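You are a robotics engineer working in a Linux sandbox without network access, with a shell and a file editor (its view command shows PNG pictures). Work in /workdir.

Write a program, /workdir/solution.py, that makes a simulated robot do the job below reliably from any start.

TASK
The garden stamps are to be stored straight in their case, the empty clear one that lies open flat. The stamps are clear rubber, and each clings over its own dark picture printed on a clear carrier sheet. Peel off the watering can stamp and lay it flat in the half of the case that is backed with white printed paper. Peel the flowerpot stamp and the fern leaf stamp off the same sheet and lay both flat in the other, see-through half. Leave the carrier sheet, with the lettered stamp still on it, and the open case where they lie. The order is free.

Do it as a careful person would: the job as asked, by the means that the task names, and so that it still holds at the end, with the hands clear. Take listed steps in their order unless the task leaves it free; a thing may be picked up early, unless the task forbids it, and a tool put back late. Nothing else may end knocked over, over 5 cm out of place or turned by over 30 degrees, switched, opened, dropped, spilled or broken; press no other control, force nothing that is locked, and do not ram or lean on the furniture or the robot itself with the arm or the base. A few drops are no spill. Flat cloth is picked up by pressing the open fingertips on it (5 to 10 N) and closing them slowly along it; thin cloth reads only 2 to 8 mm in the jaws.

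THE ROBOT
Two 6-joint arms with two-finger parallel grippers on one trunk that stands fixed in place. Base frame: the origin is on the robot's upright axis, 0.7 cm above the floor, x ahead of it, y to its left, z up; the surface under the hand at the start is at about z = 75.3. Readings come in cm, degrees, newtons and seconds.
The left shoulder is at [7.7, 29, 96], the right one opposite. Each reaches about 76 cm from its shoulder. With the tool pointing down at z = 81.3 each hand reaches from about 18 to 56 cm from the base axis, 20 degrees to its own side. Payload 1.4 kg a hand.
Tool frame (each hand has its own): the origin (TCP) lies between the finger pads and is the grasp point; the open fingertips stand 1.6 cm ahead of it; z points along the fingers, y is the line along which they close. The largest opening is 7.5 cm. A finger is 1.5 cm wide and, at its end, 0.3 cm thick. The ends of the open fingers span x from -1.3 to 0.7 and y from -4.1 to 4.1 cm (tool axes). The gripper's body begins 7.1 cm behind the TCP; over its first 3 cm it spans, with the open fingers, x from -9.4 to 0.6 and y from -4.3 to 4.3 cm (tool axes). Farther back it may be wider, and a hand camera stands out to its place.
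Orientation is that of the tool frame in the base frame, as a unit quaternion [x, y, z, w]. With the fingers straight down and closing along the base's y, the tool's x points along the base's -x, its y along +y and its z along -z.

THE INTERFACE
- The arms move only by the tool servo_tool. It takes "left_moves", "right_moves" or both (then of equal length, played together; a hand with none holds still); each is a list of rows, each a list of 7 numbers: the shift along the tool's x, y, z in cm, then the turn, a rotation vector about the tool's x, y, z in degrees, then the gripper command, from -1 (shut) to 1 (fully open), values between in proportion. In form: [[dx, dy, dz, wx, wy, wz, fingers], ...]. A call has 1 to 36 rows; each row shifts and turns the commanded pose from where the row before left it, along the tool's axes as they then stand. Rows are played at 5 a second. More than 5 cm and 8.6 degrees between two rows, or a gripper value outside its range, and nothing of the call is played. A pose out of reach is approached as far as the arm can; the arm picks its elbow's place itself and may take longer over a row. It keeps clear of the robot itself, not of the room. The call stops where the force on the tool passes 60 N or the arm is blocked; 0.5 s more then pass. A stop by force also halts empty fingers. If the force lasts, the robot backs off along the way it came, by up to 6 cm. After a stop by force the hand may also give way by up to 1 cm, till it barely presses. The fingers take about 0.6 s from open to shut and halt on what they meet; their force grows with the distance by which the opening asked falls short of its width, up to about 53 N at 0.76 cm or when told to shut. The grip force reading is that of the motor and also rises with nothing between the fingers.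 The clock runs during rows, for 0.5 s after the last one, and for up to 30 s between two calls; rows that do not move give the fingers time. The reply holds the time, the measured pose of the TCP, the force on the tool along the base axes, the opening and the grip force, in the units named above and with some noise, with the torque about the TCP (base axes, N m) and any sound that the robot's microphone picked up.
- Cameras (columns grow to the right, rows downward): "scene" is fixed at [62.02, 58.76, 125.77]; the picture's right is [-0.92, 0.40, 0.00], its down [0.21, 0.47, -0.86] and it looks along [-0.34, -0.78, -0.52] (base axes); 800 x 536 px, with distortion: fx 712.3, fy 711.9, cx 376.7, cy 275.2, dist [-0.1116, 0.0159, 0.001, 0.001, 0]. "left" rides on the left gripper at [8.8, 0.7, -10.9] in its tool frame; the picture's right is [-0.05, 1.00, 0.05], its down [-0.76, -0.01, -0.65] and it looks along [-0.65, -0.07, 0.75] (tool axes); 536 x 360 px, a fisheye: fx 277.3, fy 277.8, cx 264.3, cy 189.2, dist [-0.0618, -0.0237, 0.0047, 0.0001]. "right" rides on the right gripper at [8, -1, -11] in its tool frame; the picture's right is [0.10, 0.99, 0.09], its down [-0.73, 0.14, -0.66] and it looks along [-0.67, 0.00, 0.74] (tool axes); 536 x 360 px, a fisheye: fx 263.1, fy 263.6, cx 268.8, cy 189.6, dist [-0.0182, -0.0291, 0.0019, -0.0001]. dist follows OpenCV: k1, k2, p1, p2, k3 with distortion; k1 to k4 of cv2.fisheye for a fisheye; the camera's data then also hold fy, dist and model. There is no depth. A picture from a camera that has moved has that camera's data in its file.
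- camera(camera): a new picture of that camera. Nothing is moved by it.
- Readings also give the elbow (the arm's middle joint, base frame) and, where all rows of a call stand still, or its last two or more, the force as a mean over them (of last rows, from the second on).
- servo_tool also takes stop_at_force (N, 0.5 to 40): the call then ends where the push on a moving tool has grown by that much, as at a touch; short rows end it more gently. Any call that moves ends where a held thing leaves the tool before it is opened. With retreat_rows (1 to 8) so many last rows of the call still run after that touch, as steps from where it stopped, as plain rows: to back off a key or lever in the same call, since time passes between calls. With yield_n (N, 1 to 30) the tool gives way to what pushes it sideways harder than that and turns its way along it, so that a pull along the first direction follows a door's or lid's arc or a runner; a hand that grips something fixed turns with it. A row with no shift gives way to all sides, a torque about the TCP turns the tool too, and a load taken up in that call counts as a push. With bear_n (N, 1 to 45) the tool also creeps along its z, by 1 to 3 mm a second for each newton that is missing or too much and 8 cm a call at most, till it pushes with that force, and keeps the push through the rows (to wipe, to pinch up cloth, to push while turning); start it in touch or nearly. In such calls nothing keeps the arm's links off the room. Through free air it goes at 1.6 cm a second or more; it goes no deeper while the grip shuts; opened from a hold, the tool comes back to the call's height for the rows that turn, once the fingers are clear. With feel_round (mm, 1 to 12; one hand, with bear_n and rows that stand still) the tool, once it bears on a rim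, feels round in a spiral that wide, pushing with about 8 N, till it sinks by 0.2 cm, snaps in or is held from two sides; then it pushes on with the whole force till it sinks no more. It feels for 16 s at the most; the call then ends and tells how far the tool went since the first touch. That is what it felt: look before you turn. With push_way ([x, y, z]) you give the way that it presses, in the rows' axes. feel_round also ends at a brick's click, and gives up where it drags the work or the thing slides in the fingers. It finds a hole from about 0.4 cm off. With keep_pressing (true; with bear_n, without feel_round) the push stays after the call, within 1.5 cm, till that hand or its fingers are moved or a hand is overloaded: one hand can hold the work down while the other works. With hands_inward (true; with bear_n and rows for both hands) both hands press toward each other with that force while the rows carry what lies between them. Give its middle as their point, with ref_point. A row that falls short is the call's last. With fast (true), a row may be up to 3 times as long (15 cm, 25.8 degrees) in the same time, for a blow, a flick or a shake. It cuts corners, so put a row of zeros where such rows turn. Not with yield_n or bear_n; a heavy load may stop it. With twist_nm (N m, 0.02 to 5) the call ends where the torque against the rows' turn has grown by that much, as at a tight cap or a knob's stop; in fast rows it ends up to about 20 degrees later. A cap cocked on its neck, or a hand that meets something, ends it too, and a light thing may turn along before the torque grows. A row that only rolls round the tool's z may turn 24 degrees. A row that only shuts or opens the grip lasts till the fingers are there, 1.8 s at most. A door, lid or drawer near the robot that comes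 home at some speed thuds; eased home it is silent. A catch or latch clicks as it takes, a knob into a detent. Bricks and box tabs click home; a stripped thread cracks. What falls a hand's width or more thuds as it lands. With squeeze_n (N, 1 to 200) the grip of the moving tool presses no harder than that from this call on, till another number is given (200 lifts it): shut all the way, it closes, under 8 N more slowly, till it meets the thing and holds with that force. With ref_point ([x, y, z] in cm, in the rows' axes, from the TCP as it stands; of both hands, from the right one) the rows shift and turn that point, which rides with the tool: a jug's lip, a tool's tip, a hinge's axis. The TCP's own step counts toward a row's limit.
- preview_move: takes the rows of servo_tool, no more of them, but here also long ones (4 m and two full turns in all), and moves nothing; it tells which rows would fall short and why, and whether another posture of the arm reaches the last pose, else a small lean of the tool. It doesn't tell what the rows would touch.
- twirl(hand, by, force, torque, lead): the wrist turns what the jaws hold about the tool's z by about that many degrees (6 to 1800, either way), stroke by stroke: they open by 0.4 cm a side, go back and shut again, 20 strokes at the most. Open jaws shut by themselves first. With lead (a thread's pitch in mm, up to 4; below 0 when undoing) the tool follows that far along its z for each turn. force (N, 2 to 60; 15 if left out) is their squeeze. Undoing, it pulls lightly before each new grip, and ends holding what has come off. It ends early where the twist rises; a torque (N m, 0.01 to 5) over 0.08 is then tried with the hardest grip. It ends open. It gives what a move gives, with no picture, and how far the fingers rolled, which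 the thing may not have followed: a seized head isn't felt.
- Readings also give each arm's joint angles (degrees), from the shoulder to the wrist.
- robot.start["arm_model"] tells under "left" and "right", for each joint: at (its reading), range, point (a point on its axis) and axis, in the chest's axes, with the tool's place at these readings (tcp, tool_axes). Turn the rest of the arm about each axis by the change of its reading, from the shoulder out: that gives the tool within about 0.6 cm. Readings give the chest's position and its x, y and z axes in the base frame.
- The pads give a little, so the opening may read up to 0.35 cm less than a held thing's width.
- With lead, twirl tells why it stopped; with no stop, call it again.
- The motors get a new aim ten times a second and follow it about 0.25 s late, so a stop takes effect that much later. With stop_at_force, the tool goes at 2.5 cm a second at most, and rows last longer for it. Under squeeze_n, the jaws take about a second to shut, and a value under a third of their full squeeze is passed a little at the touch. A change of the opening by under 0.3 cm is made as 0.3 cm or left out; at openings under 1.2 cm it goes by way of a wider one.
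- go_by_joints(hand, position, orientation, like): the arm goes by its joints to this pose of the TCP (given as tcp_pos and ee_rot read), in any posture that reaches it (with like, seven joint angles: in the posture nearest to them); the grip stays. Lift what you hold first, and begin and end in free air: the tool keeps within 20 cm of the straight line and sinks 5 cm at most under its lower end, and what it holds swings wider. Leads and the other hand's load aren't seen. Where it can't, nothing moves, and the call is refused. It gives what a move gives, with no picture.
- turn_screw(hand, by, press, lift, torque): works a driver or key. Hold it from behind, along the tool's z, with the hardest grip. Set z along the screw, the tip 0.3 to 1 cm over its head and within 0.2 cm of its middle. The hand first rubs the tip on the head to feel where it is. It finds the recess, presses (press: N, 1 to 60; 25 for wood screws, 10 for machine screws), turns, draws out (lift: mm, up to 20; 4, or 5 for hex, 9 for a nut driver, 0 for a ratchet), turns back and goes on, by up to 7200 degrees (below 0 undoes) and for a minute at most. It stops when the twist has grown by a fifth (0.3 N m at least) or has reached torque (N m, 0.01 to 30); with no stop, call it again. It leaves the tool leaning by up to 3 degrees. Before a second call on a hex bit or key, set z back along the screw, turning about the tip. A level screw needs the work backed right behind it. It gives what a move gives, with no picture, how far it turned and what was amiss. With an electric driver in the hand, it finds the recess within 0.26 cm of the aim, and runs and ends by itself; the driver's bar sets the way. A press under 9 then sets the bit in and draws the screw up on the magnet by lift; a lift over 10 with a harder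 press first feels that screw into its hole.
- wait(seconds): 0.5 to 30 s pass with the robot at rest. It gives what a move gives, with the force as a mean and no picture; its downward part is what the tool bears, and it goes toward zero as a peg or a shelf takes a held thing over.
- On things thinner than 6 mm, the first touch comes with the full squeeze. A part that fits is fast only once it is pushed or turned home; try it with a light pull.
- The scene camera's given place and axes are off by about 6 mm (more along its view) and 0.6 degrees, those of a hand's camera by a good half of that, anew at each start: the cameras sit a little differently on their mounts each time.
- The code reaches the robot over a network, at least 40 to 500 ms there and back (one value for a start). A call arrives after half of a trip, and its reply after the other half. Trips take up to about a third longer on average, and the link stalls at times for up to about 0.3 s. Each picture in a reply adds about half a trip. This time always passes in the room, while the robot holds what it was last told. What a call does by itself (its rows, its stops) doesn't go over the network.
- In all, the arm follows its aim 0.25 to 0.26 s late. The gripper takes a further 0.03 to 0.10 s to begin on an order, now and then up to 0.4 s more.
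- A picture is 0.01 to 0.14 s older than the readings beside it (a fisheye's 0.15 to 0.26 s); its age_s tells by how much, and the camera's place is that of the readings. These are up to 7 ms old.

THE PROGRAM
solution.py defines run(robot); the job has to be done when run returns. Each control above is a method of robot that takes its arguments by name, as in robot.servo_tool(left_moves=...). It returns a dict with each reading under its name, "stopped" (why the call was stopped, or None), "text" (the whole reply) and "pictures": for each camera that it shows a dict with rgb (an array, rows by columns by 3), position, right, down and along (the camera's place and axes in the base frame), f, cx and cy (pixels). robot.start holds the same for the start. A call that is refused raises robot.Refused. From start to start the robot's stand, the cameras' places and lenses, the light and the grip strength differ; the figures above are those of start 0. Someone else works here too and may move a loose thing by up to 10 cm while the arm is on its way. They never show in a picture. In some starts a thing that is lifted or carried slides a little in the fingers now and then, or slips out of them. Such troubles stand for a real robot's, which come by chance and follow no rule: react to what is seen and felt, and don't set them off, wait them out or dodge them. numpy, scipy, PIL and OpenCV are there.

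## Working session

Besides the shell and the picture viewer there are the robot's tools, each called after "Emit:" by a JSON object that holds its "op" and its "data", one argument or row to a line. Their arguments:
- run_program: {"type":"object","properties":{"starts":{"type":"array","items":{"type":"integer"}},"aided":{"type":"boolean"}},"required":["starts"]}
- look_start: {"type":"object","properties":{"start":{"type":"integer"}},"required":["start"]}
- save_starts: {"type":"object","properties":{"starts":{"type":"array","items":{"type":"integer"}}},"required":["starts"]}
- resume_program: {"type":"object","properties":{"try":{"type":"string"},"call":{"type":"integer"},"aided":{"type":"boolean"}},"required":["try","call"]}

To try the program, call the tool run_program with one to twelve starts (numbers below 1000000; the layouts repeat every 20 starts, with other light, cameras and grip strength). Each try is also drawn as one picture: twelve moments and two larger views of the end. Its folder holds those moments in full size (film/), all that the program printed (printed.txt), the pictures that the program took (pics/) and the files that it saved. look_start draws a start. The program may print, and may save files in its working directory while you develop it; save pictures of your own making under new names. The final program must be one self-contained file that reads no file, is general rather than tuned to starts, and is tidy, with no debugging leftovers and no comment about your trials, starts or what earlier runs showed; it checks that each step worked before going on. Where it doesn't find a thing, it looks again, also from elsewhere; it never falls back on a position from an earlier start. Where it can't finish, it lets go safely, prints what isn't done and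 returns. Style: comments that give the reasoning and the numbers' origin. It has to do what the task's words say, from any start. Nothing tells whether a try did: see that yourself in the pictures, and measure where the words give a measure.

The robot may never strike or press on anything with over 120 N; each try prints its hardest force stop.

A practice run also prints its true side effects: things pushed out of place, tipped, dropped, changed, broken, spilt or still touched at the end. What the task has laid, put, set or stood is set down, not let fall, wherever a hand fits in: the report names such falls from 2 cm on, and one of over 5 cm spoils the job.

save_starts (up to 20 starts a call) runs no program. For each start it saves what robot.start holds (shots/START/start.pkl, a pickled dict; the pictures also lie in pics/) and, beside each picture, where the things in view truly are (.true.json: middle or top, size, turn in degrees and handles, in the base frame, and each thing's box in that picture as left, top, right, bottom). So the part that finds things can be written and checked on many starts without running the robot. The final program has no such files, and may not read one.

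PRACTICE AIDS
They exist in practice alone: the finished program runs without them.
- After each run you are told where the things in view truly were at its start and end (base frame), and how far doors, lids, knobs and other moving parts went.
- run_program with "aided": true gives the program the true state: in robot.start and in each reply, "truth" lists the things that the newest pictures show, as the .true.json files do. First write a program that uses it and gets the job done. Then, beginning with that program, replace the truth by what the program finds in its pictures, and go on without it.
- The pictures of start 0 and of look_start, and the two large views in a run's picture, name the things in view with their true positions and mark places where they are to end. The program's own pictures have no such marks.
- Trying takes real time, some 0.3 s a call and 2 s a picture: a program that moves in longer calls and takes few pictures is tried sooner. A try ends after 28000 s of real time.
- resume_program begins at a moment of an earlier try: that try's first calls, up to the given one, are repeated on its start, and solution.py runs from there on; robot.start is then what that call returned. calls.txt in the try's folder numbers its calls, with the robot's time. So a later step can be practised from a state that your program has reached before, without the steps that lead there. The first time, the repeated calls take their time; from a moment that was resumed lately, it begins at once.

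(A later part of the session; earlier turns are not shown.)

View /workdir/dev/m.png

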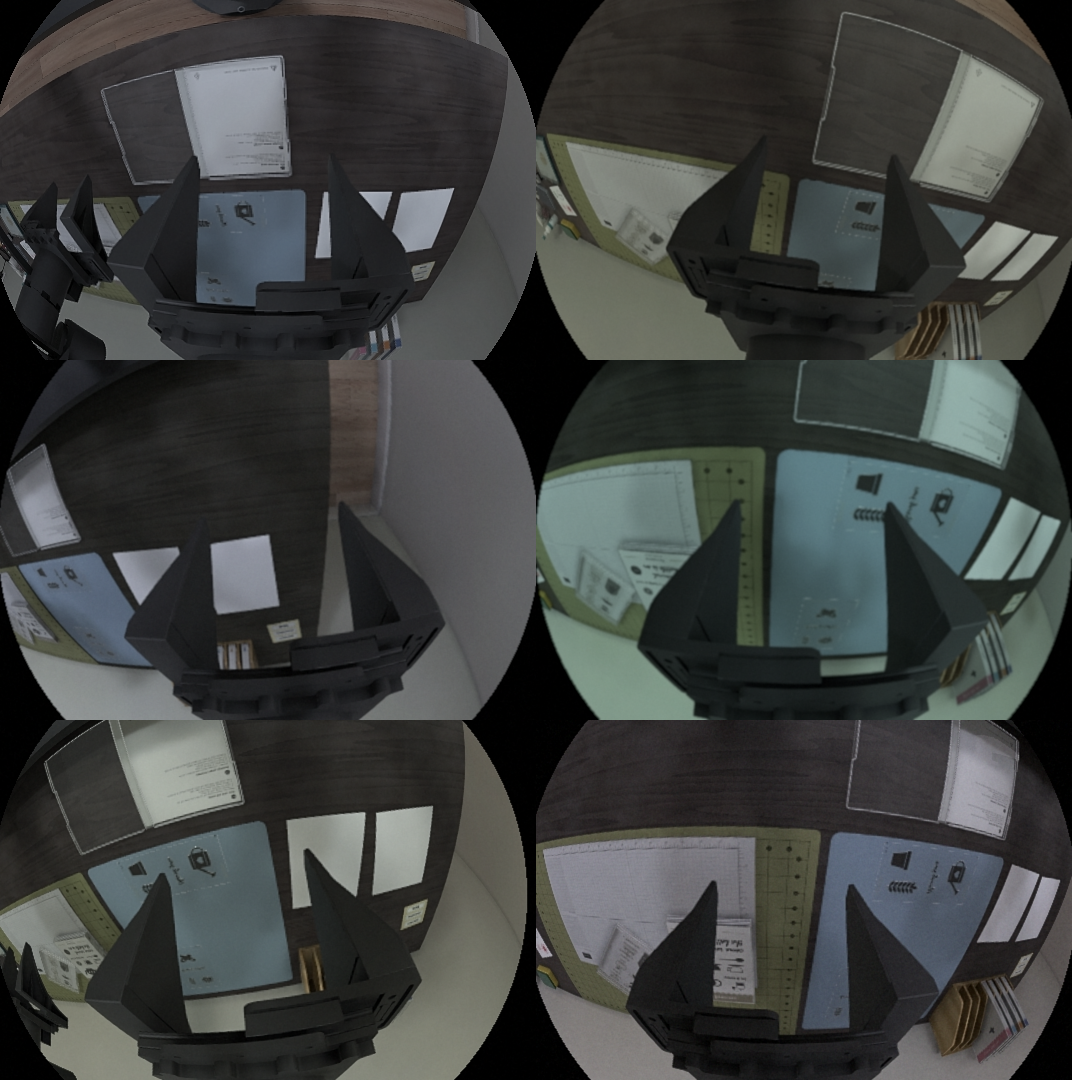

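View /workdir/dev/m2.png

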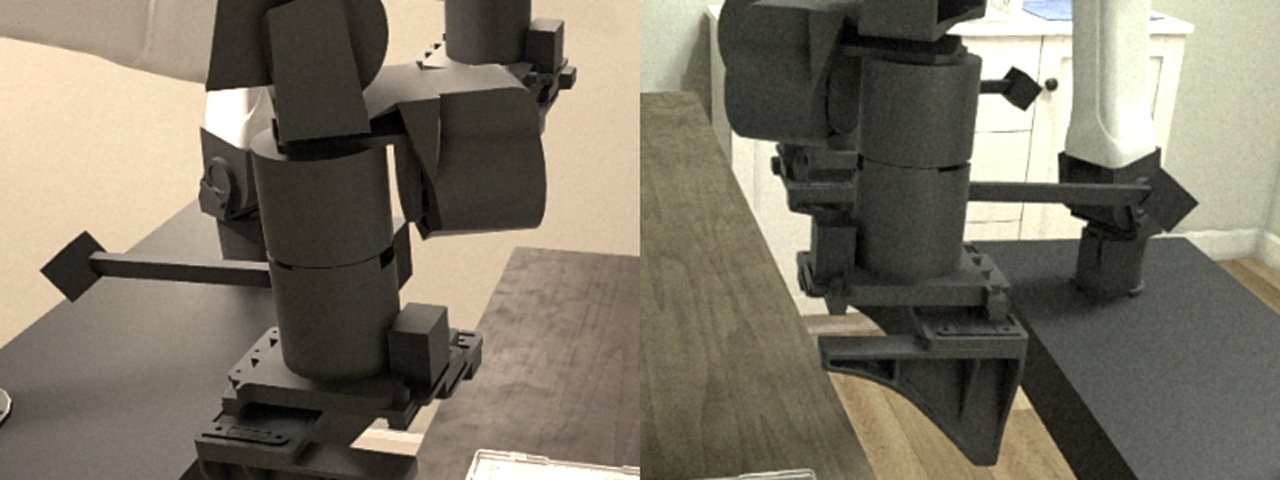

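```bash
cd /workdir; cat > dev/kin.py <<'E'
import pickle,numpy as np
from scipy.spatial.transform import Rotation as Rot
np.set_printoptions(precision=2,suppress=True,linewidth=200)
def rv(v): return Rot.from_rotvec(v,degrees=True).as_matrix()
DOWN=np.diag([-1.,1,-1])
def ori(yaw,pitch=0,roll=0):
    # pitch>0: fingers point outward (away from camera side)
    return rv([0,0,yaw])@rv([roll,0,0])@rv([0,-pitch,0])@DOWN
class Kin:
    def __init__(s,d,h):
        m=d['arm_model'][h]; C=np.array(d['chest axes']).T; c=np.array(d['chest position'])
        k=[0,1,3,4,5,6]
        s.at=np.array(m['at'])[k]; s.rng=np.array(m['range'])[k]
        s.pt=np.array(m['point'])[k]@C.T+c; s.ax=np.array(m['axis'])[k]@C.T
        s.tcp=C@np.array(m['tcp'])+c; s.R=C@np.array(m['tool_axes']).T
    def fk(s,q):
        R=np.eye(3);t=np.zeros(3);P=[];A=[]
        for p,a,dq in zip(s.pt,s.ax,q-s.at):
            P.append(R@p+t);A.append(R@a)
            r=rv(a*dq); t=t+R@(p-r@p); R=R@r
        return R@s.tcp+t,R@s.R,np.array(P),np.array(A)
    def ik(s,p,R,q=None):
        q=s.at.copy() if q is None else q.copy()
        for i in range(60):
            x,Rx,P,A=s.fk(q)
            e=np.r_[p-x,20*Rot.from_matrix(R@Rx.T).as_rotvec()]
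            if np.linalg.norm(e)<1e-3: break
            J=np.vstack([np.cross(A,x-P).T,20*A.T])
            dq=np.degrees(np.linalg.solve(J.T@J+0.5*np.eye(6),J.T@e))
            dq*=min(1,20/np.abs(dq).max())
            q=np.clip(q+dq,s.rng[:,0],s.rng[:,1])
        return q,np.linalg.norm(e)
if __name__=='__main__':
    d=pickle.load(open('shots/0/start.pkl','rb'))
    K=Kin(d,'right')
    print(K.R, Rot.from_quat(d['right_ee_rot']).as_matrix())
    for p in ([65.2,-0.9,77.5],[61.7,3.5,77],[59,-2,77],[54,-7,77],[46,-9,77]):
        print(p)
        for yaw in (-90,-60,-30,0,15,30,45,60,90,120,135):
            best=None
            for pitch in range(0,60,2):
              for sg in (1,-1):
                q,e=K.ik(np.array(p),ori(yaw,sg*pitch))
                if e<0.05 and q[2]<160: best=(sg*pitch,q);break
              if best:break
            print('  yaw',yaw,best)
E
python3 dev/kin.py
```

```text
[[-1.   -0.    0.  ]
 [-0.    1.    0.01]
 [-0.    0.01 -1.  ]] [[-1.   -0.    0.  ]
 [-0.    1.    0.01]
 [-0.    0.01 -1.  ]]
[65.2, -0.9, 77.5]
  yaw -90 None
  yaw -60 None
  yaw -30 None
  yaw 0 (46, array([ 30.04,  80.85,  28.55,  28.73, 111.11,  21.89]))
  yaw 15 (42, array([27.66, 82.72, 23.31, 32.69, 98.44,  9.49]))
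  yaw 30 (42, array([25.65, 80.53, 27.88, 29.68, 87.1 , -3.22]))
  yaw 45 (44, array([ 23.5 ,  80.38,  28.82,  28.86,  75.25, -15.81]))
  yaw 60 (48, array([ 21.02,  85.51,  19.55,  34.13,  62.13, -28.42]))
  yaw 90 None
  yaw 120 None
  yaw 135 None
[61.7, 3.5, 77]
  yaw -90 None
  yaw -60 None
  yaw -30 None
  yaw 0 (44, array([ 35.29,  83.02,  23.9 ,  34.84, 113.66,  26.99]))
  yaw 15 (40, array([ 33.01,  82.59,  23.58,  35.25, 101.47,  13.99]))
  yaw 30 (40, array([31.15, 78.58, 32.02, 29.42, 90.74,  0.89]))
  yaw 45 (40, array([ 29.27,  81.34,  26.19,  33.55,  79.97, -12.17]))
  yaw 60 (44, array([ 26.99,  80.6 ,  28.96,  31.45,  67.76, -25.04]))
  yaw 90 None
  yaw 120 None
  yaw 135 None
[59, -2, 77]
  yaw -90 (-36, array([ 15.45,  88.98,  17.84,  62.22,  55.49, 108.87]))
  yaw -60 None
  yaw -30 (42, array([ 34.63,  84.4 ,  17.95,  56.56, 127.2 ,  57.47]))
  yaw 0 (28, array([ 29.69,  83.07,  17.82,  54.33, 103.45,  26.73]))
  yaw 15 (28, array([28.73, 75.82, 32.85, 44.03, 96.4 , 12.18]))
  yaw 30 (26, array([27.71, 82.24, 19.37, 52.42, 89.  , -2.05]))
  yaw 45 (28, array([ 26.66,  76.77,  30.84,  45.61,  81.51, -16.3 ]))
  yaw 60 (30, array([ 25.4 ,  77.82,  28.89,  47.88,  73.51, -30.85]))
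  yaw 90 (48, array([ 19.32,  87.41,  13.76,  58.6 ,  45.48, -62.3 ]))
  yaw 120 None
  yaw 135 None
[54, -7, 77]
  yaw -90 (0, array([ 21.16,  69.  ,  44.91,  66.1 ,  90.  , 111.17]))
  yaw -60 (6, array([22.76, 84.01, 13.76, 81.4 , 95.95, 82.74]))
  yaw -30 (10, array([24.32, 81.88, 17.88, 74.37, 98.11, 53.91]))
  yaw 0 (10, array([24.93, 83.96, 13.76, 73.16, 94.2 , 24.61]))
  yaw 15 (10, array([25.31, 83.97, 13.76, 72.37, 91.78, 10.17]))
  yaw 30 (10, array([25.71, 83.98, 13.76, 72.23, 89.26, -4.22]))
  yaw 45 (10, array([ 26.1 ,  83.96,  13.76,  72.76,  86.78, -18.62]))
  yaw 60 (10, array([ 26.45,  83.89,  13.86,  73.88,  84.49, -33.13]))
  yaw 90 (10, array([ 26.98,  81.1 ,  19.43,  74.9 ,  81.1 , -62.65]))
  yaw 120 (0, array([ 30.33,  78.15,  26.54,  75.32,  90.  , -89.65]))
  yaw 135 (0, array([  30.17,   70.94,   41.03,   68.03,   90.  , -104.81]))
[46, -9, 77]
  yaw -90 (0, array([ 22.51,  47.73,  86.37,  45.91,  90.  , 112.52]))
  yaw -60 (0, array([22.14, 52.39, 77.46, 50.15, 90.  , 82.15]))
  yaw -30 (0, array([23.21, 57.27, 68.01, 54.72, 90.  , 53.22]))
  yaw 0 (0, array([25.3 , 61.09, 60.56, 58.36, 90.  , 25.31]))
  yaw 15 (0, array([26.57, 62.14, 58.5 , 59.37, 90.  , 11.58]))
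  yaw 30 (0, array([27.89, 62.41, 57.95, 59.64, 90.  , -2.1 ]))
  yaw 45 (0, array([ 29.21,  61.88,  59.  ,  59.12,  90.  , -15.78]))
  yaw 60 (0, array([ 30.44,  60.62,  61.48,  57.91,  90.  , -29.54]))
  yaw 90 (0, array([ 32.41,  56.54,  69.45,  54.02,  90.  , -57.58]))
  yaw 120 (0, array([ 33.27,  51.61,  78.97,  49.43,  90.  , -86.72]))
  yaw 135 (0, array([  33.16,   49.23,   83.52,   47.26,   90.  , -101.83]))
```

```bash
cd /workdir; cat > dev/base.py <<'E'
import pickle,numpy as np,cv2
from scipy.spatial.transform import Rotation as Rot
np.set_printoptions(precision=2,suppress=True,linewidth=200)
def rv(v): return Rot.from_rotvec(v,degrees=True).as_matrix()
def vr(R): return Rot.from_matrix(R).as_rotvec(degrees=True)
DOWN=np.diag([-1.,1,-1])
def ori(yaw,pitch=0,roll=0):
    return rv([0,0,yaw])@rv([roll,0,0])@rv([0,-pitch,0])@DOWN
class Bot:
    def __init__(s,robot):
        s.r=robot; s.last=robot.start; s.log=[]; s.n=0
        s.cmd={h:s.pose(h) for h in('left','right')}
        s.g={h:1. for h in s.cmd}
        s.truth={}; s.note(robot.start)
    def note(s,r):
        tr=r.get('truth') or []
        if isinstance(tr,dict): tr=tr.get('things',[])
        for t in tr: s.truth[t['name']]=t
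        if 'left_tcp_pos' in r: s.last=r
        return r
    def pose(s,h): return np.array(s.last[h+'_tcp_pos']),Rot.from_quat(s.last[h+'_ee_rot']).as_matrix()
    def rows(s,h,p,R,step,turn,n=None):
        p0,R0=s.cmd[h]; w=vr(R0.T@R)
        if n is None: n=int(max(1,np.ceil(np.linalg.norm(p-p0)/step),np.ceil(np.linalg.norm(w)/turn)))
        return [[*((R0@rv(w*i/n)).T@(p-p0)/n),*(w/n),s.g[h]] for i in range(n)]
    def show(s,h,tag=''):
        p,R=s.pose(h); r=s.last
        print(f"{s.n:3d} t{r['t']:.1f} {tag} {h[0]} p{p} e{p-s.cmd[h][0]} w{vr(R@s.cmd[h][1].T)} F{r[h+'_force']} M{r[h+'_moment']} g{r[h+'_gripper_width']},{r[h+'_grip_force']} {r['stopped']}")
    def go(s,h,p=None,R=None,width=None,step=3,turn=7,still=0,tag='',n=None,**kw):
        p=s.cmd[h][0] if p is None else np.array(p,float); R=s.cmd[h][1] if R is None else R
        if width is not None: s.g[h]=float(np.clip(width/3.75-1,-1,1))
        rows=s.rows(h,p,R,step,turn,n)+[[0]*6+[s.g[h]]]*still
        r=s.note(s.r.servo_tool(**{h+'_moves':[[float(x) for x in a] for a in rows]},**kw)); s.n+=1
        s.cmd[h]=(p,R); s.show(h,tag)
        return r
    def pic(s,c,tag=''):
        r=s.r.camera(camera=c); s.n+=1; s.note(r)
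        s.log.append((tag,c,r['pictures'][c],{k:v for k,v in s.last.items() if k!='pictures'},dict(s.truth)))
        return r
    def save(s): pickle.dump(s.log,open('log.pkl','wb'))
E
cat dev/base.py > solution.py; cat >> solution.py <<'E'
def run(robot):
    b=Bot(robot)
    print(type(robot.start.get('truth')), [m for m in dir(robot) if not m.startswith('_')])
    S=np.array(b.truth['watering can stamp sheet']['centre'])
    r=b.go('right',S+[-4,-2,12],ori(10,0)); print(r['text']); print(r.keys(), list(r['pictures']))
    r=b.go('right'); r=b.go('right',still=2)
    r=b.pic('right'); print(r['text'],r.keys())
    b.go('right',S+[0,-4,6],ori(10,10)); b.pic('right')
    b.go('right',S+[0,-4.5,3.5],ori(10,10)); b.pic('right')
    for i in range(6): b.go('right',b.cmd['right'][0]+[0,0.2,0])
    for i in range(6): b.go('right',b.cmd['right'][0]+[0,0,0.2])
    for i in range(6): b.go('right',b.cmd['right'][0]+[-0.2,0,0])
    b.go('right',width=0,still=3); b.pic('right'); b.pic('scene')
    b.go('right',S+[-14,-22,15],ori(10,0),width=7.5)
    b.go('left',S+[-4,2,12],ori(-10,0)); b.pic('left')
    b.go('left',S+[2,4,6],ori(-20,20)); b.pic('left')
    b.go('left',S+[0,0,4],ori(-90,0)); b.pic('left')
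    print(robot.preview_move(left_moves=[[0,10,0,0,0,0,1]])['text'])
    b.pic('scene')
    b.save()
E
```

```text
(no output)
```

Emit:
{"op": "run_program", "data": {
  "starts": [8],
  "aided": true
}}

```text
start 8: the program ran to its end; ended at 43 s after 38 calls; force stops 0; side effects: none; picture: runs/002_start8/film.png
truly, at the start (base frame, cm): watering can stamp middle [44.1, 6.1, 75.8], turned 1.0 degrees; garden stamp case cover tray top [26.4, 7.8, 75.8], turned -89.0 degrees; flowerpot stamp middle [42.4, -4.7, 75.8], turned 1.0 degrees; garden stamp case base tray top [26.6, -7.1, 75.8], turned -89.0 degrees; fern stamp middle [46.6, -3.3, 75.8], turned 1.0 degrees; garden stamp case lid middle [26.4, 8.4, 75.7], turned to 90.0 degrees (shut 0.0, open 90.0); garden stamp case sleeve middle [26.4, 7.9, 75.5], turned to -0.0 degrees (shut 0.0, open 5.0); garden stamp case middle [26.6, -7.3, 75.8], turned -89.0 degrees; garden stamp case spine middle [26.5, 0.4, 75.6], turned to 90.0 degrees (shut 0.0, open 90.0); thank-you stamp middle [44.5, 1.7, 75.8], turned 1.0 degrees; watering can stamp sheet middle [44.5, 1.1, 75.7], turned 1.0 degrees; tea stamp case spine middle [62.6, -24.7, 76.8], turned to -0.0 degrees (shut 0.0, open 90.0); tea stamp case sleeve middle [62.7, -31.4, 77.5], turned to -0.0 degrees (shut 0.0, open 5.0); tea stamp case lid middle [62.7, -31.8, 77.3], turned to -0.0 degrees (shut 0.0, open 90.0); cardstock sheet middle [49.1, 26.2, 75.5], its own corners [[40.3, 32.9, 75.5], [39.8, 20.2, 75.5], [57.9, 19.5, 75.5], [58.4, 32.1, 75.5]], 100% lying open; tea stamp case middle [62.7, -31.5, 76.4], turned -89.0 degrees
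truly, at the end (base frame, cm): watering can stamp middle [44.1, 6.1, 75.8], turned 1.0 degrees; garden stamp case cover tray top [26.4, 7.8, 75.8], turned -89.0 degrees; flowerpot stamp middle [42.4, -4.7, 75.8], turned 1.0 degrees; garden stamp case base tray top [26.6, -7.1, 75.8], turned -89.0 degrees; fern stamp middle [46.6, -3.3, 75.8], turned 1.0 degrees; thank-you stamp middle [44.5, 1.7, 75.8], turned 1.0 degrees; watering can stamp sheet middle [44.5, 1.1, 75.7], turned 1.0 degrees; desk mat middle [61.8, 1.3, 75.6], turned -89.0 degrees; garden stamp case spine middle [26.5, 0.4, 75.6], turned to 90.0 degrees (shut 0.0, open 90.0); garden stamp case sleeve middle [26.4, 7.9, 75.5], turned to -0.0 degrees (shut 0.0, open 5.0); garden stamp case lid middle [26.4, 8.4, 75.7], turned to 90.0 degrees (shut 0.0, open 90.0); garden stamp case middle [26.6, -7.3, 75.8], turned -89.0 degrees; moth stamp middle [67.2, -4.9, 75.8], turned -91.0 degrees; cardstock sheet middle [49.1, 26.2, 75.5], its own corners [[40.3, 32.9, 75.5], [39.8, 20.2, 75.5], [57.9, 19.5, 75.5], [58.4, 32.1, 75.5]], 100% lying open; best-wishes stamp middle [71.9, -5.0, 75.8], turned -91.0 degrees; daisy stamp sheet middle [72.1, -5.0, 75.7], turned -91.0 degrees
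truly, parts that move: garden stamp case lid turns from 0 (shut) to 90 (open) degrees: 90 at the start, 90 to 90 on the way, 90 at the end; garden stamp case sleeve turns from 0 (shut) to 5 (open) degrees: -0 at the start, -0 to -0 on the way, -0 at the end; garden stamp case spine turns from 0 (shut) to 90 (open) degrees: 90 at the start, 90 to 90 on the way, 90 at the end; tea stamp case spine turns from 0 (shut) to 90 (open) degrees: -0 at the start, -0 to -0 on the way, -0 at the end; tea stamp case sleeve turns from 0 (shut) to 5 (open) degrees: -0 at the start, -0 to -0 on the way, -0 at the end; tea stamp case lid turns from 0 (shut) to 90 (open) degrees: -0 at the start, -0 to -0 on the way, -0 at the end
8 0.03 0.39] w[ 0.63 -0.2   0.08] F[-5.5, -4.6, 1.3] M[0.06, -0.07, 0.02] g7.5,0.0 None
 15 t16.1  r p[44.58 -2.17 79.62] e[0.08 0.03 0.22] w[ 0.63 -0.2   0.08] F[-3.1, -2.6, 0.3] M[0.04, -0.03, 0.05] g7.5,0.0 None
 16 t17.1  r p[44.45 -2.3  79.65] e[-0.05 -0.1   0.05] w[0.38 0.12 0.06] F[-5.4, -3.8, -0.7] M[0.06, -0.01, 0.0] g7.5,0.0 None
 17 t18.1  r p[44.43 -2.34 79.85] e[-0.07 -0.14  0.05] w[0.24 0.35 0.04] F[-7.1, -4.7, -1.4] M[0.08, 0.02, 0.03] g7.5,0.0 None
 18 t19.1  r p[44.44 -2.3  79.92] e[-0.06 -0.1  -0.08] w[0.25 0.24 0.04] F[-4.3, -2.9, 0.7] M[0.05, 0.04, 0.02] g7.5,0.1 None
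 19 t20.2  r p[44.41 -2.29 80.05] e[-0.09 -0.09 -0.15] w[0.24 0.35 0.04] F[-0.6, -0.4, 0.0] M[0.06, -0.01, 0.07] g7.5,0.0 None
 20 t21.2  r p[44.4  -2.36 80.09] e[-0.1  -0.16 -0.31] w[0.11 0.57 0.03] F[-4.6, -3.3, -0.2] M[0.01, 0.0, 0.02] g7.5,0.1 None
 21 t22.3  r p[44.35 -2.26 80.11] e[ 0.05 -0.06 -0.29] w[0.22 0.58 0.04] F[3.9, 2.6, -0.7] M[0.05, 0.07, 0.05] g7.5,0.1 None
 22 t23.3  r p[44.06 -2.28 79.88] e[-0.04 -0.08 -0.52] w[-0.03  0.9   0.02] F[4.9, 3.5, -0.7] M[-0.01, 0.02, 0.03] g7.5,0.0 None
 23 t24.4  r p[43.78 -2.33 79.8 ] e[-0.12 -0.13 -0.6 ] w[-0.18  1.12  0.13] F[6.1, 4.0, -1.2] M[0.0, 0.04, 0.04] g7.5,0.0 None
 24 t25.4  r p[43.59 -2.33 79.84] e[-0.11 -0.13 -0.56] w[-0.18  1.12  0.13] F[5.5, 3.1, -0.8] M[0.01, 0.05, 0.02] g7.5,0.0 None
 25 t26.5  r p[43.29 -2.31 79.72] e[-0.21 -0.11 -0.68] w[-0.29  1.11  0.12] F[7.2, 5.4, -1.4] M[0.0, 0.08, 0.05] g7.5,0.1 None
 26 t27.5  r p[43.09 -2.3  79.84] e[-0.21 -0.1  -0.56] w[-0.18  1.12  0.13] F[0.7, 0.0, -0.7] M[0.0, 0.07, 0.09] g7.5,0.1 None
 27 t29.7  r p[43.17 -2.34 79.89] e[-0.13 -0.14 -0.51] w[-0.26  0.76  0.12] F[4.3, 3.3, -0.2] M[0.0, 0.01, 0.01] g0.0,40.2 None
 30 t33.4  r p[ 30.72 -20.85  90.76] e[0.22 0.05 0.06] w[-0.33 -0.14 -0.24] F[6.4, 3.1, -0.2] M[-0.03, -0.05, -0.1] g7.48,0.2 None
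 31 t35.7  l p[40.6   3.25 87.93] e[0.1  0.15 0.23] w[-0.28 -0.55  0.71] F[-10.9, 7.3, -1.5] M[0.05, -0.1, 0.07] g7.5,0.0 None
 33 t37.9  l p[46.07  4.92 81.11] e[-0.43 -0.18 -0.59] w[0.01 0.71 0.1 ] F[-2.0, 0.2, -0.1] M[-0.03, 0.03, 0.04] g7.5,0.0 None
 35 t41.5  l p[44.6   1.03 80.19] e[ 0.1  -0.07  0.49] w[-0.57 -0.24  0.32] F[3.6, -3.0, 0.4] M[-0.03, 0.07, 0.01] g7.5,0.0 None
left hand would fall short: row 1 (row 1: joint 4 at its end (1 is at the shoulder); short by 7.1 cm and 0.0 degrees; no clear posture reaches the last pose from here; it does with the tool turned by [0.0, -30.0, 0.0] degrees about the base axes)
```

```bash
cd /workdir; ls runs/002_start8 runs/002_start8/*/; head -70 runs/002_start8/printed.txt | cut -c1-420; head -12 runs/002_start8/calls.txt | cut -c1-200
```

```text
runs/002_start8:
calls.txt
film
film.png
log.pkl
pics
printed.txt
solution.py

runs/002_start8/film/:
00_0s.png
01_5s.png
02_11s.png
03_16s.png
04_21s.png
05_26s.png
06_26s.png
07_31s.png
08_36s.png
09_42s.png
10_43s.png
11_43s.png

runs/002_start8/pics/:
000_left.json
000_left.png
000_right.json
000_right.png
000_scene.json
000_scene.png
004_right.json
004_right.png
007_right.json
007_right.png
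009_right.json
009_right.png
033_right.json
033_right.png
034_scene.json
034_scene.png
038_left.json
038_left.png
040_left.json
040_left.png
043_left.json
043_left.png
045_scene.json
045_scene.png
<class 'list'> ['Refused', 'start']
  1 t2.3  r p[40.54 -0.97 88.14] e[ 0.04 -0.07  0.44] w[ 0.5  -0.42  0.33] F[-10.3, -8.2, -2.9] M[0.02, -0.06, 0.08] g7.5,0.0 None
t: 2.3
left_tcp_pos: [30.4, 14.0, 100.25]
left_ee_rot: [0.001, 1.0, 0.003, 0.003]
left_force: [0.6, -0.9, 0.8]
left_moment: [0.01, 0.02, 0.03]
left_gripper_width: 7.5
left_grip_force: 0.0
left_joint angles: [29.3, 12.7, 0.0, 85.3, 81.9, 90.4, 29.2]
left_elbow: [12.8, 26.2, 121.8]
right_tcp_pos: [40.54, -0.97, 88.14]
right_ee_rot: [-0.09, 0.996, 0.004, 0.004]
right_force: [-10.3, -8.2, -2.9]
right_moment: [0.02, -0.06, 0.08]
right_gripper_width: 7.5
right_grip_force: 0.0
right_joint angles: [37.5, 54.6, 0.0, 47.1, 77.7, 89.9, 27.2]
right_elbow: [24.69, -15.69, 111.28]
right joints allow a turn about the tool's z of: [90.0, -90.0]
chest position: [-0.0, -0.01, 95.99]
chest axes: [[1.0, 0.0, 0.0], [0.0, 1.0, 0.0], [0.0, 0.0, 1.0]]
dict_keys(['stopped', 'text', 't', 'left_tcp_pos', 'left_ee_rot', 'left_force', 'left_moment', 'left_gripper_width', 'left_grip_force', 'left_joint angles', 'left_elbow', 'right_tcp_pos', 'right_ee_rot', 'right_force', 'right_moment', 'right_gripper_width', 'right_grip_force', 'right_joint angles', 'right_elbow', "right joints allow a turn about the tool's z of", 'chest position', 'chest axes', 'truth', 'pictures']) 
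  2 t3.3  r p[40.54 -0.92 88.15] e[ 0.04 -0.02  0.45] w[ 0.5  -0.42  0.44] F[-6.8, -5.2, -1.8] M[0.03, -0.01, 0.07] g7.5,0.0 None
  3 t4.8  r p[40.54 -0.92 88.15] e[ 0.04 -0.02  0.45] w[ 0.5  -0.42  0.44] F[-6.2, -5.1, 0.1] M[0.0, -0.02, 0.1] g7.5,0.1 None
taken dict_keys(['stopped', 'text', 'taken', 'truth', 'pictures'])
  5 t6.7  r p[44.17 -2.63 81.04] e[-0.33  0.27 -0.66] w[-0.12  1.01 -0.44] F[5.9, 4.7, -0.7] M[-0.01, 0.05, -0.06] g7.5,0.0 None
  7 t8.3  r p[44.26 -3.07 79.05] e[-0.24  0.33 -0.15] w[ 0.27  0.35 -0.3 ] F[5.5, 4.3, -0.2] M[-0.02, 0.04, -0.05] g7.5,0.2 None
  9 t9.8  r p[44.23 -3.07 79.04] e[-0.27  0.13 -0.16] w[ 0.27  0.35 -0.3 ] F[-0.6, 0.0, -0.7] M[-0.02, 0.02, 0.0] g7.5,0.2 None
 10 t10.9  r p[44.27 -2.93 79.24] e[-0.23  0.07  0.04] w[ 0.28  0.24 -0.3 ] F[-4.5, -2.6, -1.3] M[0.07, -0.01, -0.02] g7.5,0.1 None
 11 t11.9  r p[44.38 -2.74 79.44] e[-0.12  0.06  0.24] w[ 0.41  0.02 -0.18] F[-9.3, -7.1, 1.4] M[0.04, -0.02, 0.04] g7.5,0.0 None
 12 t13.0  r p[44.48 -2.66 79.56] e[-0.02 -0.06  0.36] w[ 0.53 -0.09 -0.16] F[-5.2, -4.4, -0.3] M[0.01, 0.01, 0.0] g7.5,0.0 None
 13 t14.0  r p[44.54 -2.52 79.54] e[ 0.04 -0.12  0.34] w[ 0.52 -0.09 -0.05] F[-4.7, -4.8, 0.8] M[0.01, -0.03, 0.06] g7.5,0.0 None
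 14 t15.0  r p[44.58 -2.17 79.59] e[0.08 0.03 0.39] w[ 0.63 -0.2   0.08] F[-5.5, -4.6, 1.3] M[0.06, -0.07, 0.02] g7.5,0.0 None
 15 t16.1  r p[44.58 -2.17 79.62] e[0.08 0.03 0.22] w[ 0.63 -0.2   0.08] F[-3.1, -2.6, 0.3] M[0.04, -0.03, 0.05] g7.5,0.0 None
 16 t17.1  r p[44.45 -2.3  79.65] e[-0.05 -0.1   0.05] w[0.38 0.12 0.06] F[-5.4, -3.8, -0.7] M[0.06, -0.01, 0.0] g7.5,0.0 None
 17 t18.1  r p[44.43 -2.34 79.85] e[-0.07 -0.14  0.05] w[0.24 0.35 0.04] F[-7.1, -4.7, -1.4] M[0.08, 0.02, 0.03] g7.5,0.0 None
 18 t19.1  r p[44.44 -2.3  79.92] e[-0.06 -0.1  -0.08] w[0.25 0.24 0.04] F[-4.3, -2.9, 0.7] M[0.05, 0.04, 0.02] g7.5,0.1 None
 19 t20.2  r p[44.41 -2.29 80.05] e[-0.09 -0.09 -0.15] w[0.24 0.35 0.04] F[-0.6, -0.4, 0.0] M[0.06, -0.01, 0.07] g7.5,0.0 None
 20 t21.2  r p[44.4  -2.36 80.09] e[-0.1  -0.16 -0.31] w[0.11 0.57 0.03] F[-4.6, -3.3, -0.2] M[0.01, 0.0, 0.02] g7.5,0.1 None
 21 t22.3  r p[44.35 -2.26 80.11] e[ 0.05 -0.06 -0.29] w[0.22 0.58 0.04] F[3.9, 2.6, -0.7] M[0.05, 0.07, 0.05] g7.5,0.1 None
 22 t23.3  r p[44.06 -2.28 79.88] e[-0.04 -0.08 -0.52] w[-0.03  0.9   0.02] F[4.9, 3.5, -0.7] M[-0.01, 0.02, 0.03] g7.5,0.0 None
 23 t24.4  r p[43.78 -2.33 79.8 ] e[-0.12 -0.13 -0.6 ] w[-0.18  1.12  0.13] F[6.1, 4.0, -1.2] M[0.0, 0.04, 0.04] g7.5,0.0 None
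 24 t25.4  r p[43.59 -2.33 79.84] e[-0.11 -0.13 -0.56] w[-0.18  1.12  0.13] F[5.5, 3.1, -0.8] M[0.01, 0.05, 0.02] g7.5,0.0 None
 25 t26.5  r p[43.29 -2.31 79.72] e[-0.21 -0.11 -0.68] w[-0.29  1.11  0.12] F[7.2, 5.4, -1.4] M[0.0, 0.08, 0.05] g7.5,0.1 None
 26 t27.5  r p[43.09 -2.3  79.84] e[-0.21 -0.1  -0.56] w[-0.18  1.12  0.13] F[0.7, 0.0, -0.7] M[0.0, 0.07, 0.09] g7.5,0.1 None
 27 t29.7  r p[43.17 -2.34 79.89] e[-0.13 -0.14 -0.51] w[-0.26  0.76  0.12] F[4.3, 3.3, -0.2] M[0.0, 0.01, 0.01] g0.0,40.2 None
 30 t33.4  r p[ 30.72 -20.85  90.76] e[0.22 0.05 0.06] w[-0.33 -0.14 -0.24] F[6.4, 3.1, -0.2] M[-0.03, -0.05, -0.1] g7.48,0.2 None
 31 t35.7  l p[40.6   3.25 87.93] e[0.1  0.15 0.23] w[-0.28 -0.55  0.71] F[-10.9, 7.3, -1.5] M[0.05, -0.1, 0.07] g7.5,0.0 None
 33 t37.9  l p[46.07  4.92 81.11] e[-0.43 -0.18 -0.59] w[0.01 0.71 0.1 ] F[-2.0, 0.2, -0.1] M[-0.03, 0.03, 0.04] g7.5,0.0 None
 35 t41.5  l p[44.6   1.03 80.19] e[ 0.1  -0.07  0.49] w[-0.57 -0.24  0.32] F[3.6, -3.0, 0.4] M[-0.03, 0.07, 0.01] g7.5,0.0 None
left hand would fall short: row 1 (row 1: joint 4 at its end (1 is at the shoulder); short by 7.1 cm and 0.0 degrees; no clear posture reaches the last pose from here; it does with the tool turned by [0.0, -30.0, 0.0] degrees about the base axes)
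1 2.3 s servo_tool
2 3.3 s servo_tool
3 4.8 s servo_tool
4 5.1 s camera
5 6.7 s servo_tool
6 7.1 s camera
7 8.3 s servo_tool
8 8.6 s camera
9 9.8 s servo_tool
10 10.9 s servo_tool
11 11.9 s servo_tool
12 13.0 s servo_tool
```

```bash
cd /workdir; cat > dev/mont.py <<'E'
import sys,cv2,numpy as np,glob
# mont.py out cols scale crop(x0,y0,x1,y1|-) files...
out,cols,sc,crop=sys.argv[1],int(sys.argv[2]),float(sys.argv[3]),sys.argv[4]
ims=[]
for f in sys.argv[5:]:
    a=cv2.imread(f)
    if crop!='-':
        x0,y0,x1,y1=map(int,crop.split(','));a=a[y0:y1,x0:x1]
    a=cv2.resize(a,None,fx=sc,fy=sc,interpolation=cv2.INTER_CUBIC if sc>1 else cv2.INTER_AREA)
    if ims and a.shape!=ims[0].shape: a=cv2.resize(a,ims[0].shape[1::-1],interpolation=cv2.INTER_AREA)
    a=np.clip(a*(235/max(np.percentile(a,99),60)),0,255).astype(np.uint8)
    cv2.putText(a,f.split('/')[-1][:-4],(3,12),0,0.45,(0,255,255),1); ims.append(a)
while len(ims)%cols: ims.append(ims[0]*0)
cv2.imwrite(out,np.vstack([np.hstack(ims[i:i+cols]) for i in range(0,len(ims),cols)]))
E
P=runs/002_start8/pics; python3 dev/mont.py dev/m.png 2 2.2 110,70,430,290 $P/007_right.png $P/009_right.png $P/033_right.png $P/040_left.png
```

```text
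(no output)
```

View /workdir/dev/m.png

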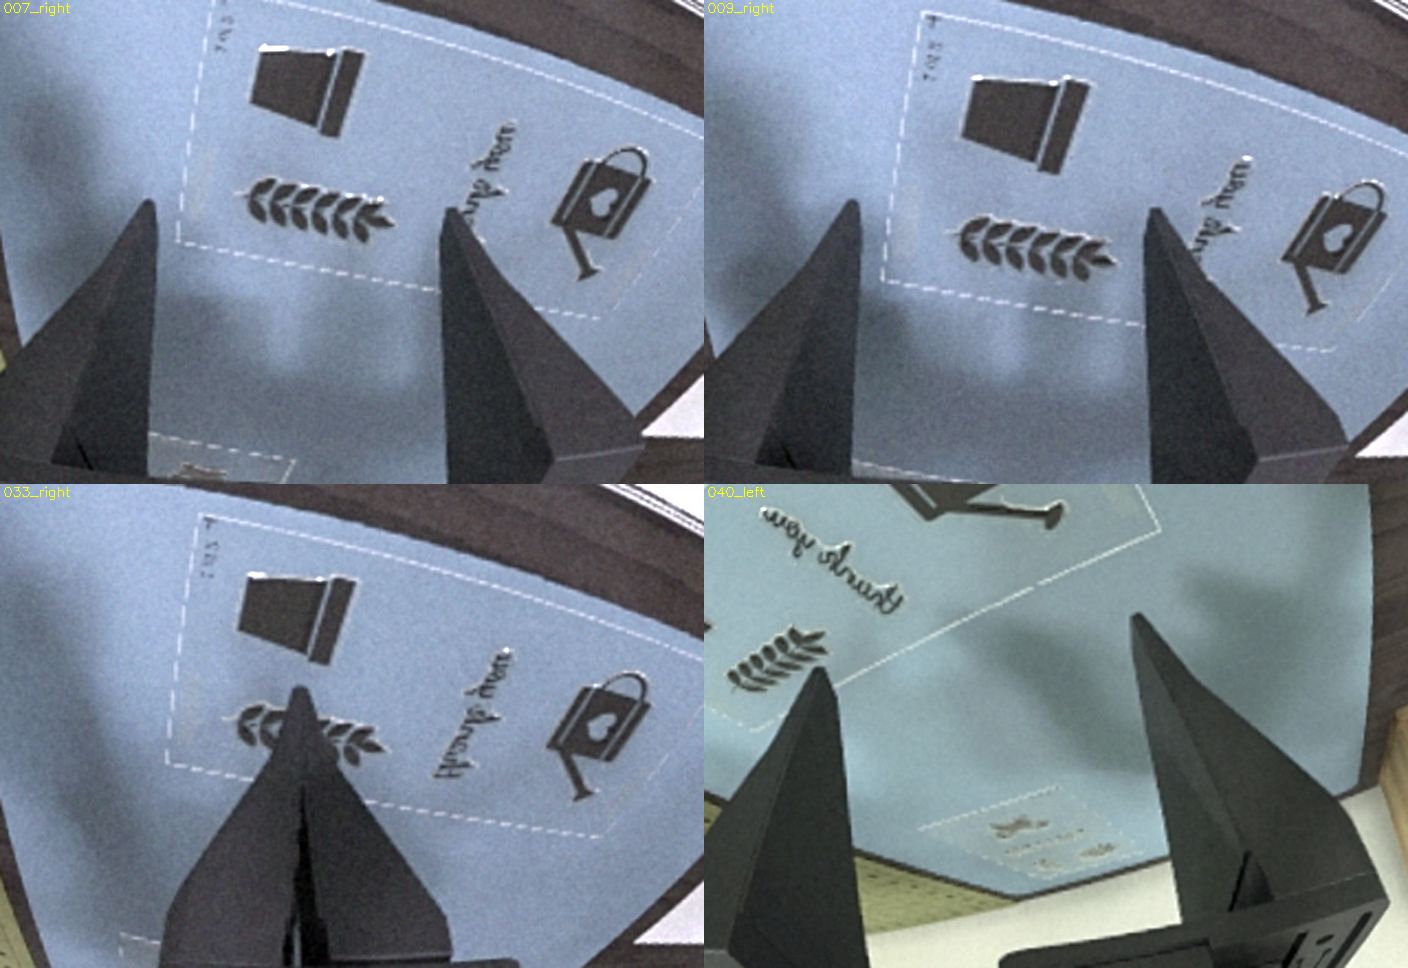

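```bash
cd /workdir; cat dev/base.py > solution.py; cat >> solution.py <<'E'
def tr(b,*names):
    for n in names:
        t=b.truth[n]; print('      ',n,t['centre'],t['yaw'],t['tilt'],t['foot_top_z'])
def run(robot):
    b=Bot(robot); SH='watering can stamp sheet'; PO='flowerpot stamp'
    P=np.array(b.truth[PO]['centre'])
    b.go('right',P+[0,0,6],ori(0,0),width=5); b.pic('right')
    b.go('right',P+[0,0,3],ori(0,0)); b.pic('right')
    for i in range(8):
        b.go('right',b.cmd['right'][0]-[0,0,.3],still=2)
    b.pic('right')
    b.go('right',width=0,still=5,squeeze_n=15); b.pic('right'); tr(b,SH,PO)
    for i in range(6):
        b.go('right',b.cmd['right'][0]+[0,0,.6],still=2); b.pic('right'); tr(b,SH,PO)
    b.pic('scene')
    b.save()
E
```

```text
(no output)
```

Emit:
{"op": "run_program", "data": {
  "starts": [8],
  "aided": true
}}

```text
start 8: the program ran to its end; ended at 34 s after 28 calls; force stops 0; side effects: the hand isn't clear of stamp pot; picture: runs/003_start8/film.png
truly, at the start (base frame, cm): watering can stamp middle [44.1, 6.1, 75.8], turned 1.0 degrees; garden stamp case cover tray top [26.4, 7.8, 75.8], turned -89.0 degrees; flowerpot stamp middle [42.4, -4.7, 75.8], turned 1.0 degrees; garden stamp case base tray top [26.6, -7.1, 75.8], turned -89.0 degrees; fern stamp middle [46.6, -3.3, 75.8], turned 1.0 degrees; garden stamp case lid middle [26.4, 8.4, 75.7], turned to 90.0 degrees (shut 0.0, open 90.0); garden stamp case sleeve middle [26.4, 7.9, 75.5], turned to -0.0 degrees (shut 0.0, open 5.0); garden stamp case middle [26.6, -7.3, 75.8], turned -89.0 degrees; garden stamp case spine middle [26.5, 0.4, 75.6], turned to 90.0 degrees (shut 0.0, open 90.0); thank-you stamp middle [44.5, 1.7, 75.8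], turned 1.0 degrees; watering can stamp sheet middle [44.5, 1.1, 75.7], turned 1.0 degrees; tea stamp case spine middle [62.6, -24.7, 76.8], turned to -0.0 degrees (shut 0.0, open 90.0); tea stamp case sleeve middle [62.7, -31.4, 77.5], turned to -0.0 degrees (shut 0.0, open 5.0); tea stamp case lid middle [62.7, -31.8, 77.3], turned to -0.0 degrees (shut 0.0, open 90.0); cardstock sheet middle [49.1, 26.2, 75.5], its own corners [[40.3, 32.9, 75.5], [39.8, 20.2, 75.5], [57.9, 19.5, 75.5], [58.4, 32.1, 75.5]], 100% lying open; tea stamp case middle [62.7, -31.5, 76.4], turned -89.0 degrees
truly, at the end (base frame, cm): watering can stamp middle [44.1, 5.9, 75.9], turned 1.0 degrees; garden stamp case cover tray top [26.4, 7.8, 75.8], turned -89.0 degrees; flowerpot stamp middle [42.4, -5.0, 75.9], turned 1.0 degrees; garden stamp case base tray top [26.6, -7.1, 75.8], turned -89.0 degrees; fern stamp middle [46.6, -3.4, 75.9], turned 1.0 degrees; watering can stamp sheet middle [44.5, 0.9, 75.7], turned 1.0 degrees; thank-you stamp middle [44.4, 1.5, 75.9], turned 1.0 degrees; garden stamp case middle [26.6, -7.3, 75.8], turned -89.0 degrees; garden stamp case spine middle [26.5, 0.4, 75.6], turned to 90.0 degrees (shut 0.0, open 90.0); garden stamp case sleeve middle [26.4, 7.9, 75.5], turned to -0.0 degrees (shut 0.0, open 5.0); desk mat middle [61.7, 1.2, 75.6], turned -89.0 degrees; garden stamp case lid middle [26.4, 8.4, 75.7], turned to 90.0 degrees (shut 0.0, open 90.0); moth stamp middle [67.2, -5.0, 75.8], turned -91.0 degrees; tea stamp case spine middle [62.6, -24.7, 76.8], turned to -0.0 degrees (shut 0.0, open 90.0); best-wishes stamp middle [71.9, -5.1, 75.8], turned -91.0 degrees; daisy stamp sheet middle [72.1, -5.1, 75.7], turned -91.0 degrees
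truly, parts that move: garden stamp case lid turns from 0 (shut) to 90 (open) degrees: 90 at the start, 90 to 90 on the way, 90 at the end; garden stamp case sleeve turns from 0 (shut) to 5 (open) degrees: -0 at the start, -0 to -0 on the way, -0 at the end; garden stamp case spine turns from 0 (shut) to 90 (open) degrees: 90 at the start, 90 to 90 on the way, 90 at the end; tea stamp case spine turns from 0 (shut) to 90 (open) degrees: -0 at the start, -0 to -0 on the way, -0 at the end; tea stamp case sleeve turns from 0 (shut) to 5 (open) degrees: -0 at the start, -0 to -0 on the way, -0 at the end; tea stamp case lid turns from 0 (shut) to 90 (open) degrees: -0 at the start, -0 to -0 on the way, -0 at the end
-0.34  0.34] F[0.8, -0.6, 1.3] M[0.02, 0.08, 0.1] g5.0,0.0 None
  8 t10.0  r p[42.6  -4.58 78.28] e[0.2  0.12 0.68] w[ 0.69 -0.57  0.46] F[-1.9, -1.7, 2.0] M[0.04, 0.01, -0.02] g5.0,0.0 None
  9 t11.4  r p[42.66 -4.56 78.02] e[0.26 0.14 0.72] w[ 0.69 -0.57  0.46] F[-0.5, -0.5, 1.6] M[-0.01, 0.07, 0.04] g5.0,0.1 None
 10 t12.9  r p[42.7  -4.55 77.76] e[0.3  0.15 0.76] w[ 0.8  -0.69  0.34] F[0.8, -0.8, 1.3] M[-0.03, 0.03, 0.0] g5.0,0.1 None
 11 t14.3  r p[42.72 -4.51 77.74] e[0.32 0.19 1.04] w[ 0.8  -0.69  0.34] F[1.2, 0.1, 1.4] M[0.02, -0.06, 0.04] g5.0,0.1 None
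 12 t15.7  r p[42.74 -4.5  77.71] e[0.34 0.2  1.31] w[ 0.92 -0.69  0.34] F[1.2, 0.8, 3.7] M[0.02, 0.02, 0.04] g5.0,0.0 None
 14 t21.2  r p[42.82 -3.72 77.68] e[0.42 0.98 1.28] w[ 2.41 -1.03  0.11] F[-2.0, -0.9, 2.6] M[0.12, 0.04, 0.0] g0.0,39.8 None
       watering can stamp sheet [44.5, 0.9, 75.7] 1.0 0 [75.7, 75.7]
       flowerpot stamp [42.4, -4.9, 75.9] 1.0 0 [75.7, 76.0]
 16 t23.2  r p[42.8  -3.75 77.73] e[0.4  0.95 0.73] w[ 2.41 -1.03  0.11] F[-3.1, -1.8, 0.9] M[0.09, -0.05, -0.03] g0.0,39.8 None
       watering can stamp sheet [44.5, 0.9, 75.7] 1.0 0 [75.7, 75.7]
       flowerpot stamp [42.4, -5.0, 75.9] 1.0 0 [75.7, 76.0]
 18 t25.1  r p[42.41 -4.34 77.83] e[0.01 0.36 0.23] w[ 0.8  -0.11  0.  ] F[0.6, 1.5, -0.1] M[0.02, 0.02, -0.02] g0.0,39.7 None
       watering can stamp sheet [44.5, 0.9, 75.7] 1.0 0 [75.7, 75.7]
       flowerpot stamp [42.4, -5.0, 75.9] 1.0 0 [75.7, 76.0]
 20 t27.0  r p[42.13 -4.53 77.92] e[-0.27  0.17 -0.28] w[0.46 0.57 0.  ] F[-1.2, 0.5, -0.3] M[0.03, -0.02, -0.03] g0.0,39.9 None
       watering can stamp sheet [44.5, 0.9, 75.7] 1.0 0 [75.7, 75.7]
       flowerpot stamp [42.4, -5.0, 75.9] 1.0 0 [75.7, 76.0]
 22 t28.9  r p[41.91 -4.7  78.04] e[-0.49  0.   -0.76] w[0.11 1.15 0.  ] F[-0.7, 0.0, -2.0] M[0.04, 0.0, -0.03] g0.0,39.9 None
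       watering can stamp sheet [44.5, 0.9, 75.7] 1.0 0 [75.7, 75.7]
       flowerpot stamp [42.4, -5.0, 75.9] 1.0 0 [75.7, 76.0]
 24 t30.8  r p[41.84 -4.73 78.49] e[-0.56 -0.03 -0.91] w[-0.11  1.38  0.  ] F[0.0, -0.6, -2.7] M[0.07, 0.03, -0.05] g0.0,39.8 None
       watering can stamp sheet [44.5, 0.9, 75.7] 1.0 0 [75.7, 75.7]
       flowerpot stamp [42.4, -5.0, 75.9] 1.0 0 [75.7, 76.0]
 26 t32.8  r p[41.87 -4.74 79.13] e[-0.53 -0.04 -0.87] w[-0.11  1.38  0.  ] F[0.5, 0.7, -3.2] M[0.06, 0.0, -0.02] g0.0,40.4 None
       watering can stamp sheet [44.5, 0.9, 75.7] 1.0 0 [75.7, 75.7]
       flowerpot stamp [42.4, -5.0, 75.9] 1.0 0 [75.7, 76.0]
```

```bash
cd /workdir; P=runs/003_start8/pics; head -6 runs/003_start8/printed.txt; python3 dev/mont.py dev/m.png 2 2.0 110,70,430,290 $P/013_right.png $P/015_right.png $P/019_right.png $P/027_right.png
```

```text
  1 t2.3  r p[42.49 -4.77 82.24] e[ 0.09 -0.07  0.44] w[ 1.03 -0.23  0.34] F[-9.1, -5.7, -0.7] M[0.03, -0.03, 0.06] g5.0,0.0 None
  3 t3.8  r p[42.72 -4.54 79.54] e[0.32 0.16 0.74] w[ 0.92 -0.57  0.46] F[5.4, 2.6, 0.9] M[-0.01, 0.07, 0.07] g5.0,0.0 None
  5 t5.7  r p[42.67 -4.63 79.24] e[0.27 0.07 0.74] w[ 0.69 -0.57  0.34] F[0.2, -0.1, 1.9] M[-0.01, 0.05, 0.01] g5.0,0.0 None
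  6 t7.1  r p[42.69 -4.63 78.92] e[0.29 0.07 0.72] w[ 0.8  -0.57  0.34] F[0.7, -0.8, 0.9] M[-0.01, 0.04, 0.06] g5.0,0.1 None
  7 t8.6  r p[42.58 -4.63 78.47] e[0.18 0.07 0.57] w[ 0.57 -0.34  0.34] F[0.8, -0.6, 1.3] M[0.02, 0.08, 0.1] g5.0,0.0 None
  8 t10.0  r p[42.6  -4.58 78.28] e[0.2  0.12 0.68] w[ 0.69 -0.57  0.46] F[-1.9, -1.7, 2.0] M[0.04, 0.01, -0.02] g5.0,0.0 None[ WARN:0@0.006] global loadsave.cpp:275 findDecoder imread_('runs/003_start8/pics/013_right.png'): can't open/read file: check file path/integrity
Traceback (most recent call last):
  File "/workdir/dev/mont.py", line 8, in <module>
    x0,y0,x1,y1=map(int,crop.split(','));a=a[y0:y1,x0:x1]
                                           ~^^^^^^^^^^^^^
TypeError: 'NoneType' object is not subscriptable
```

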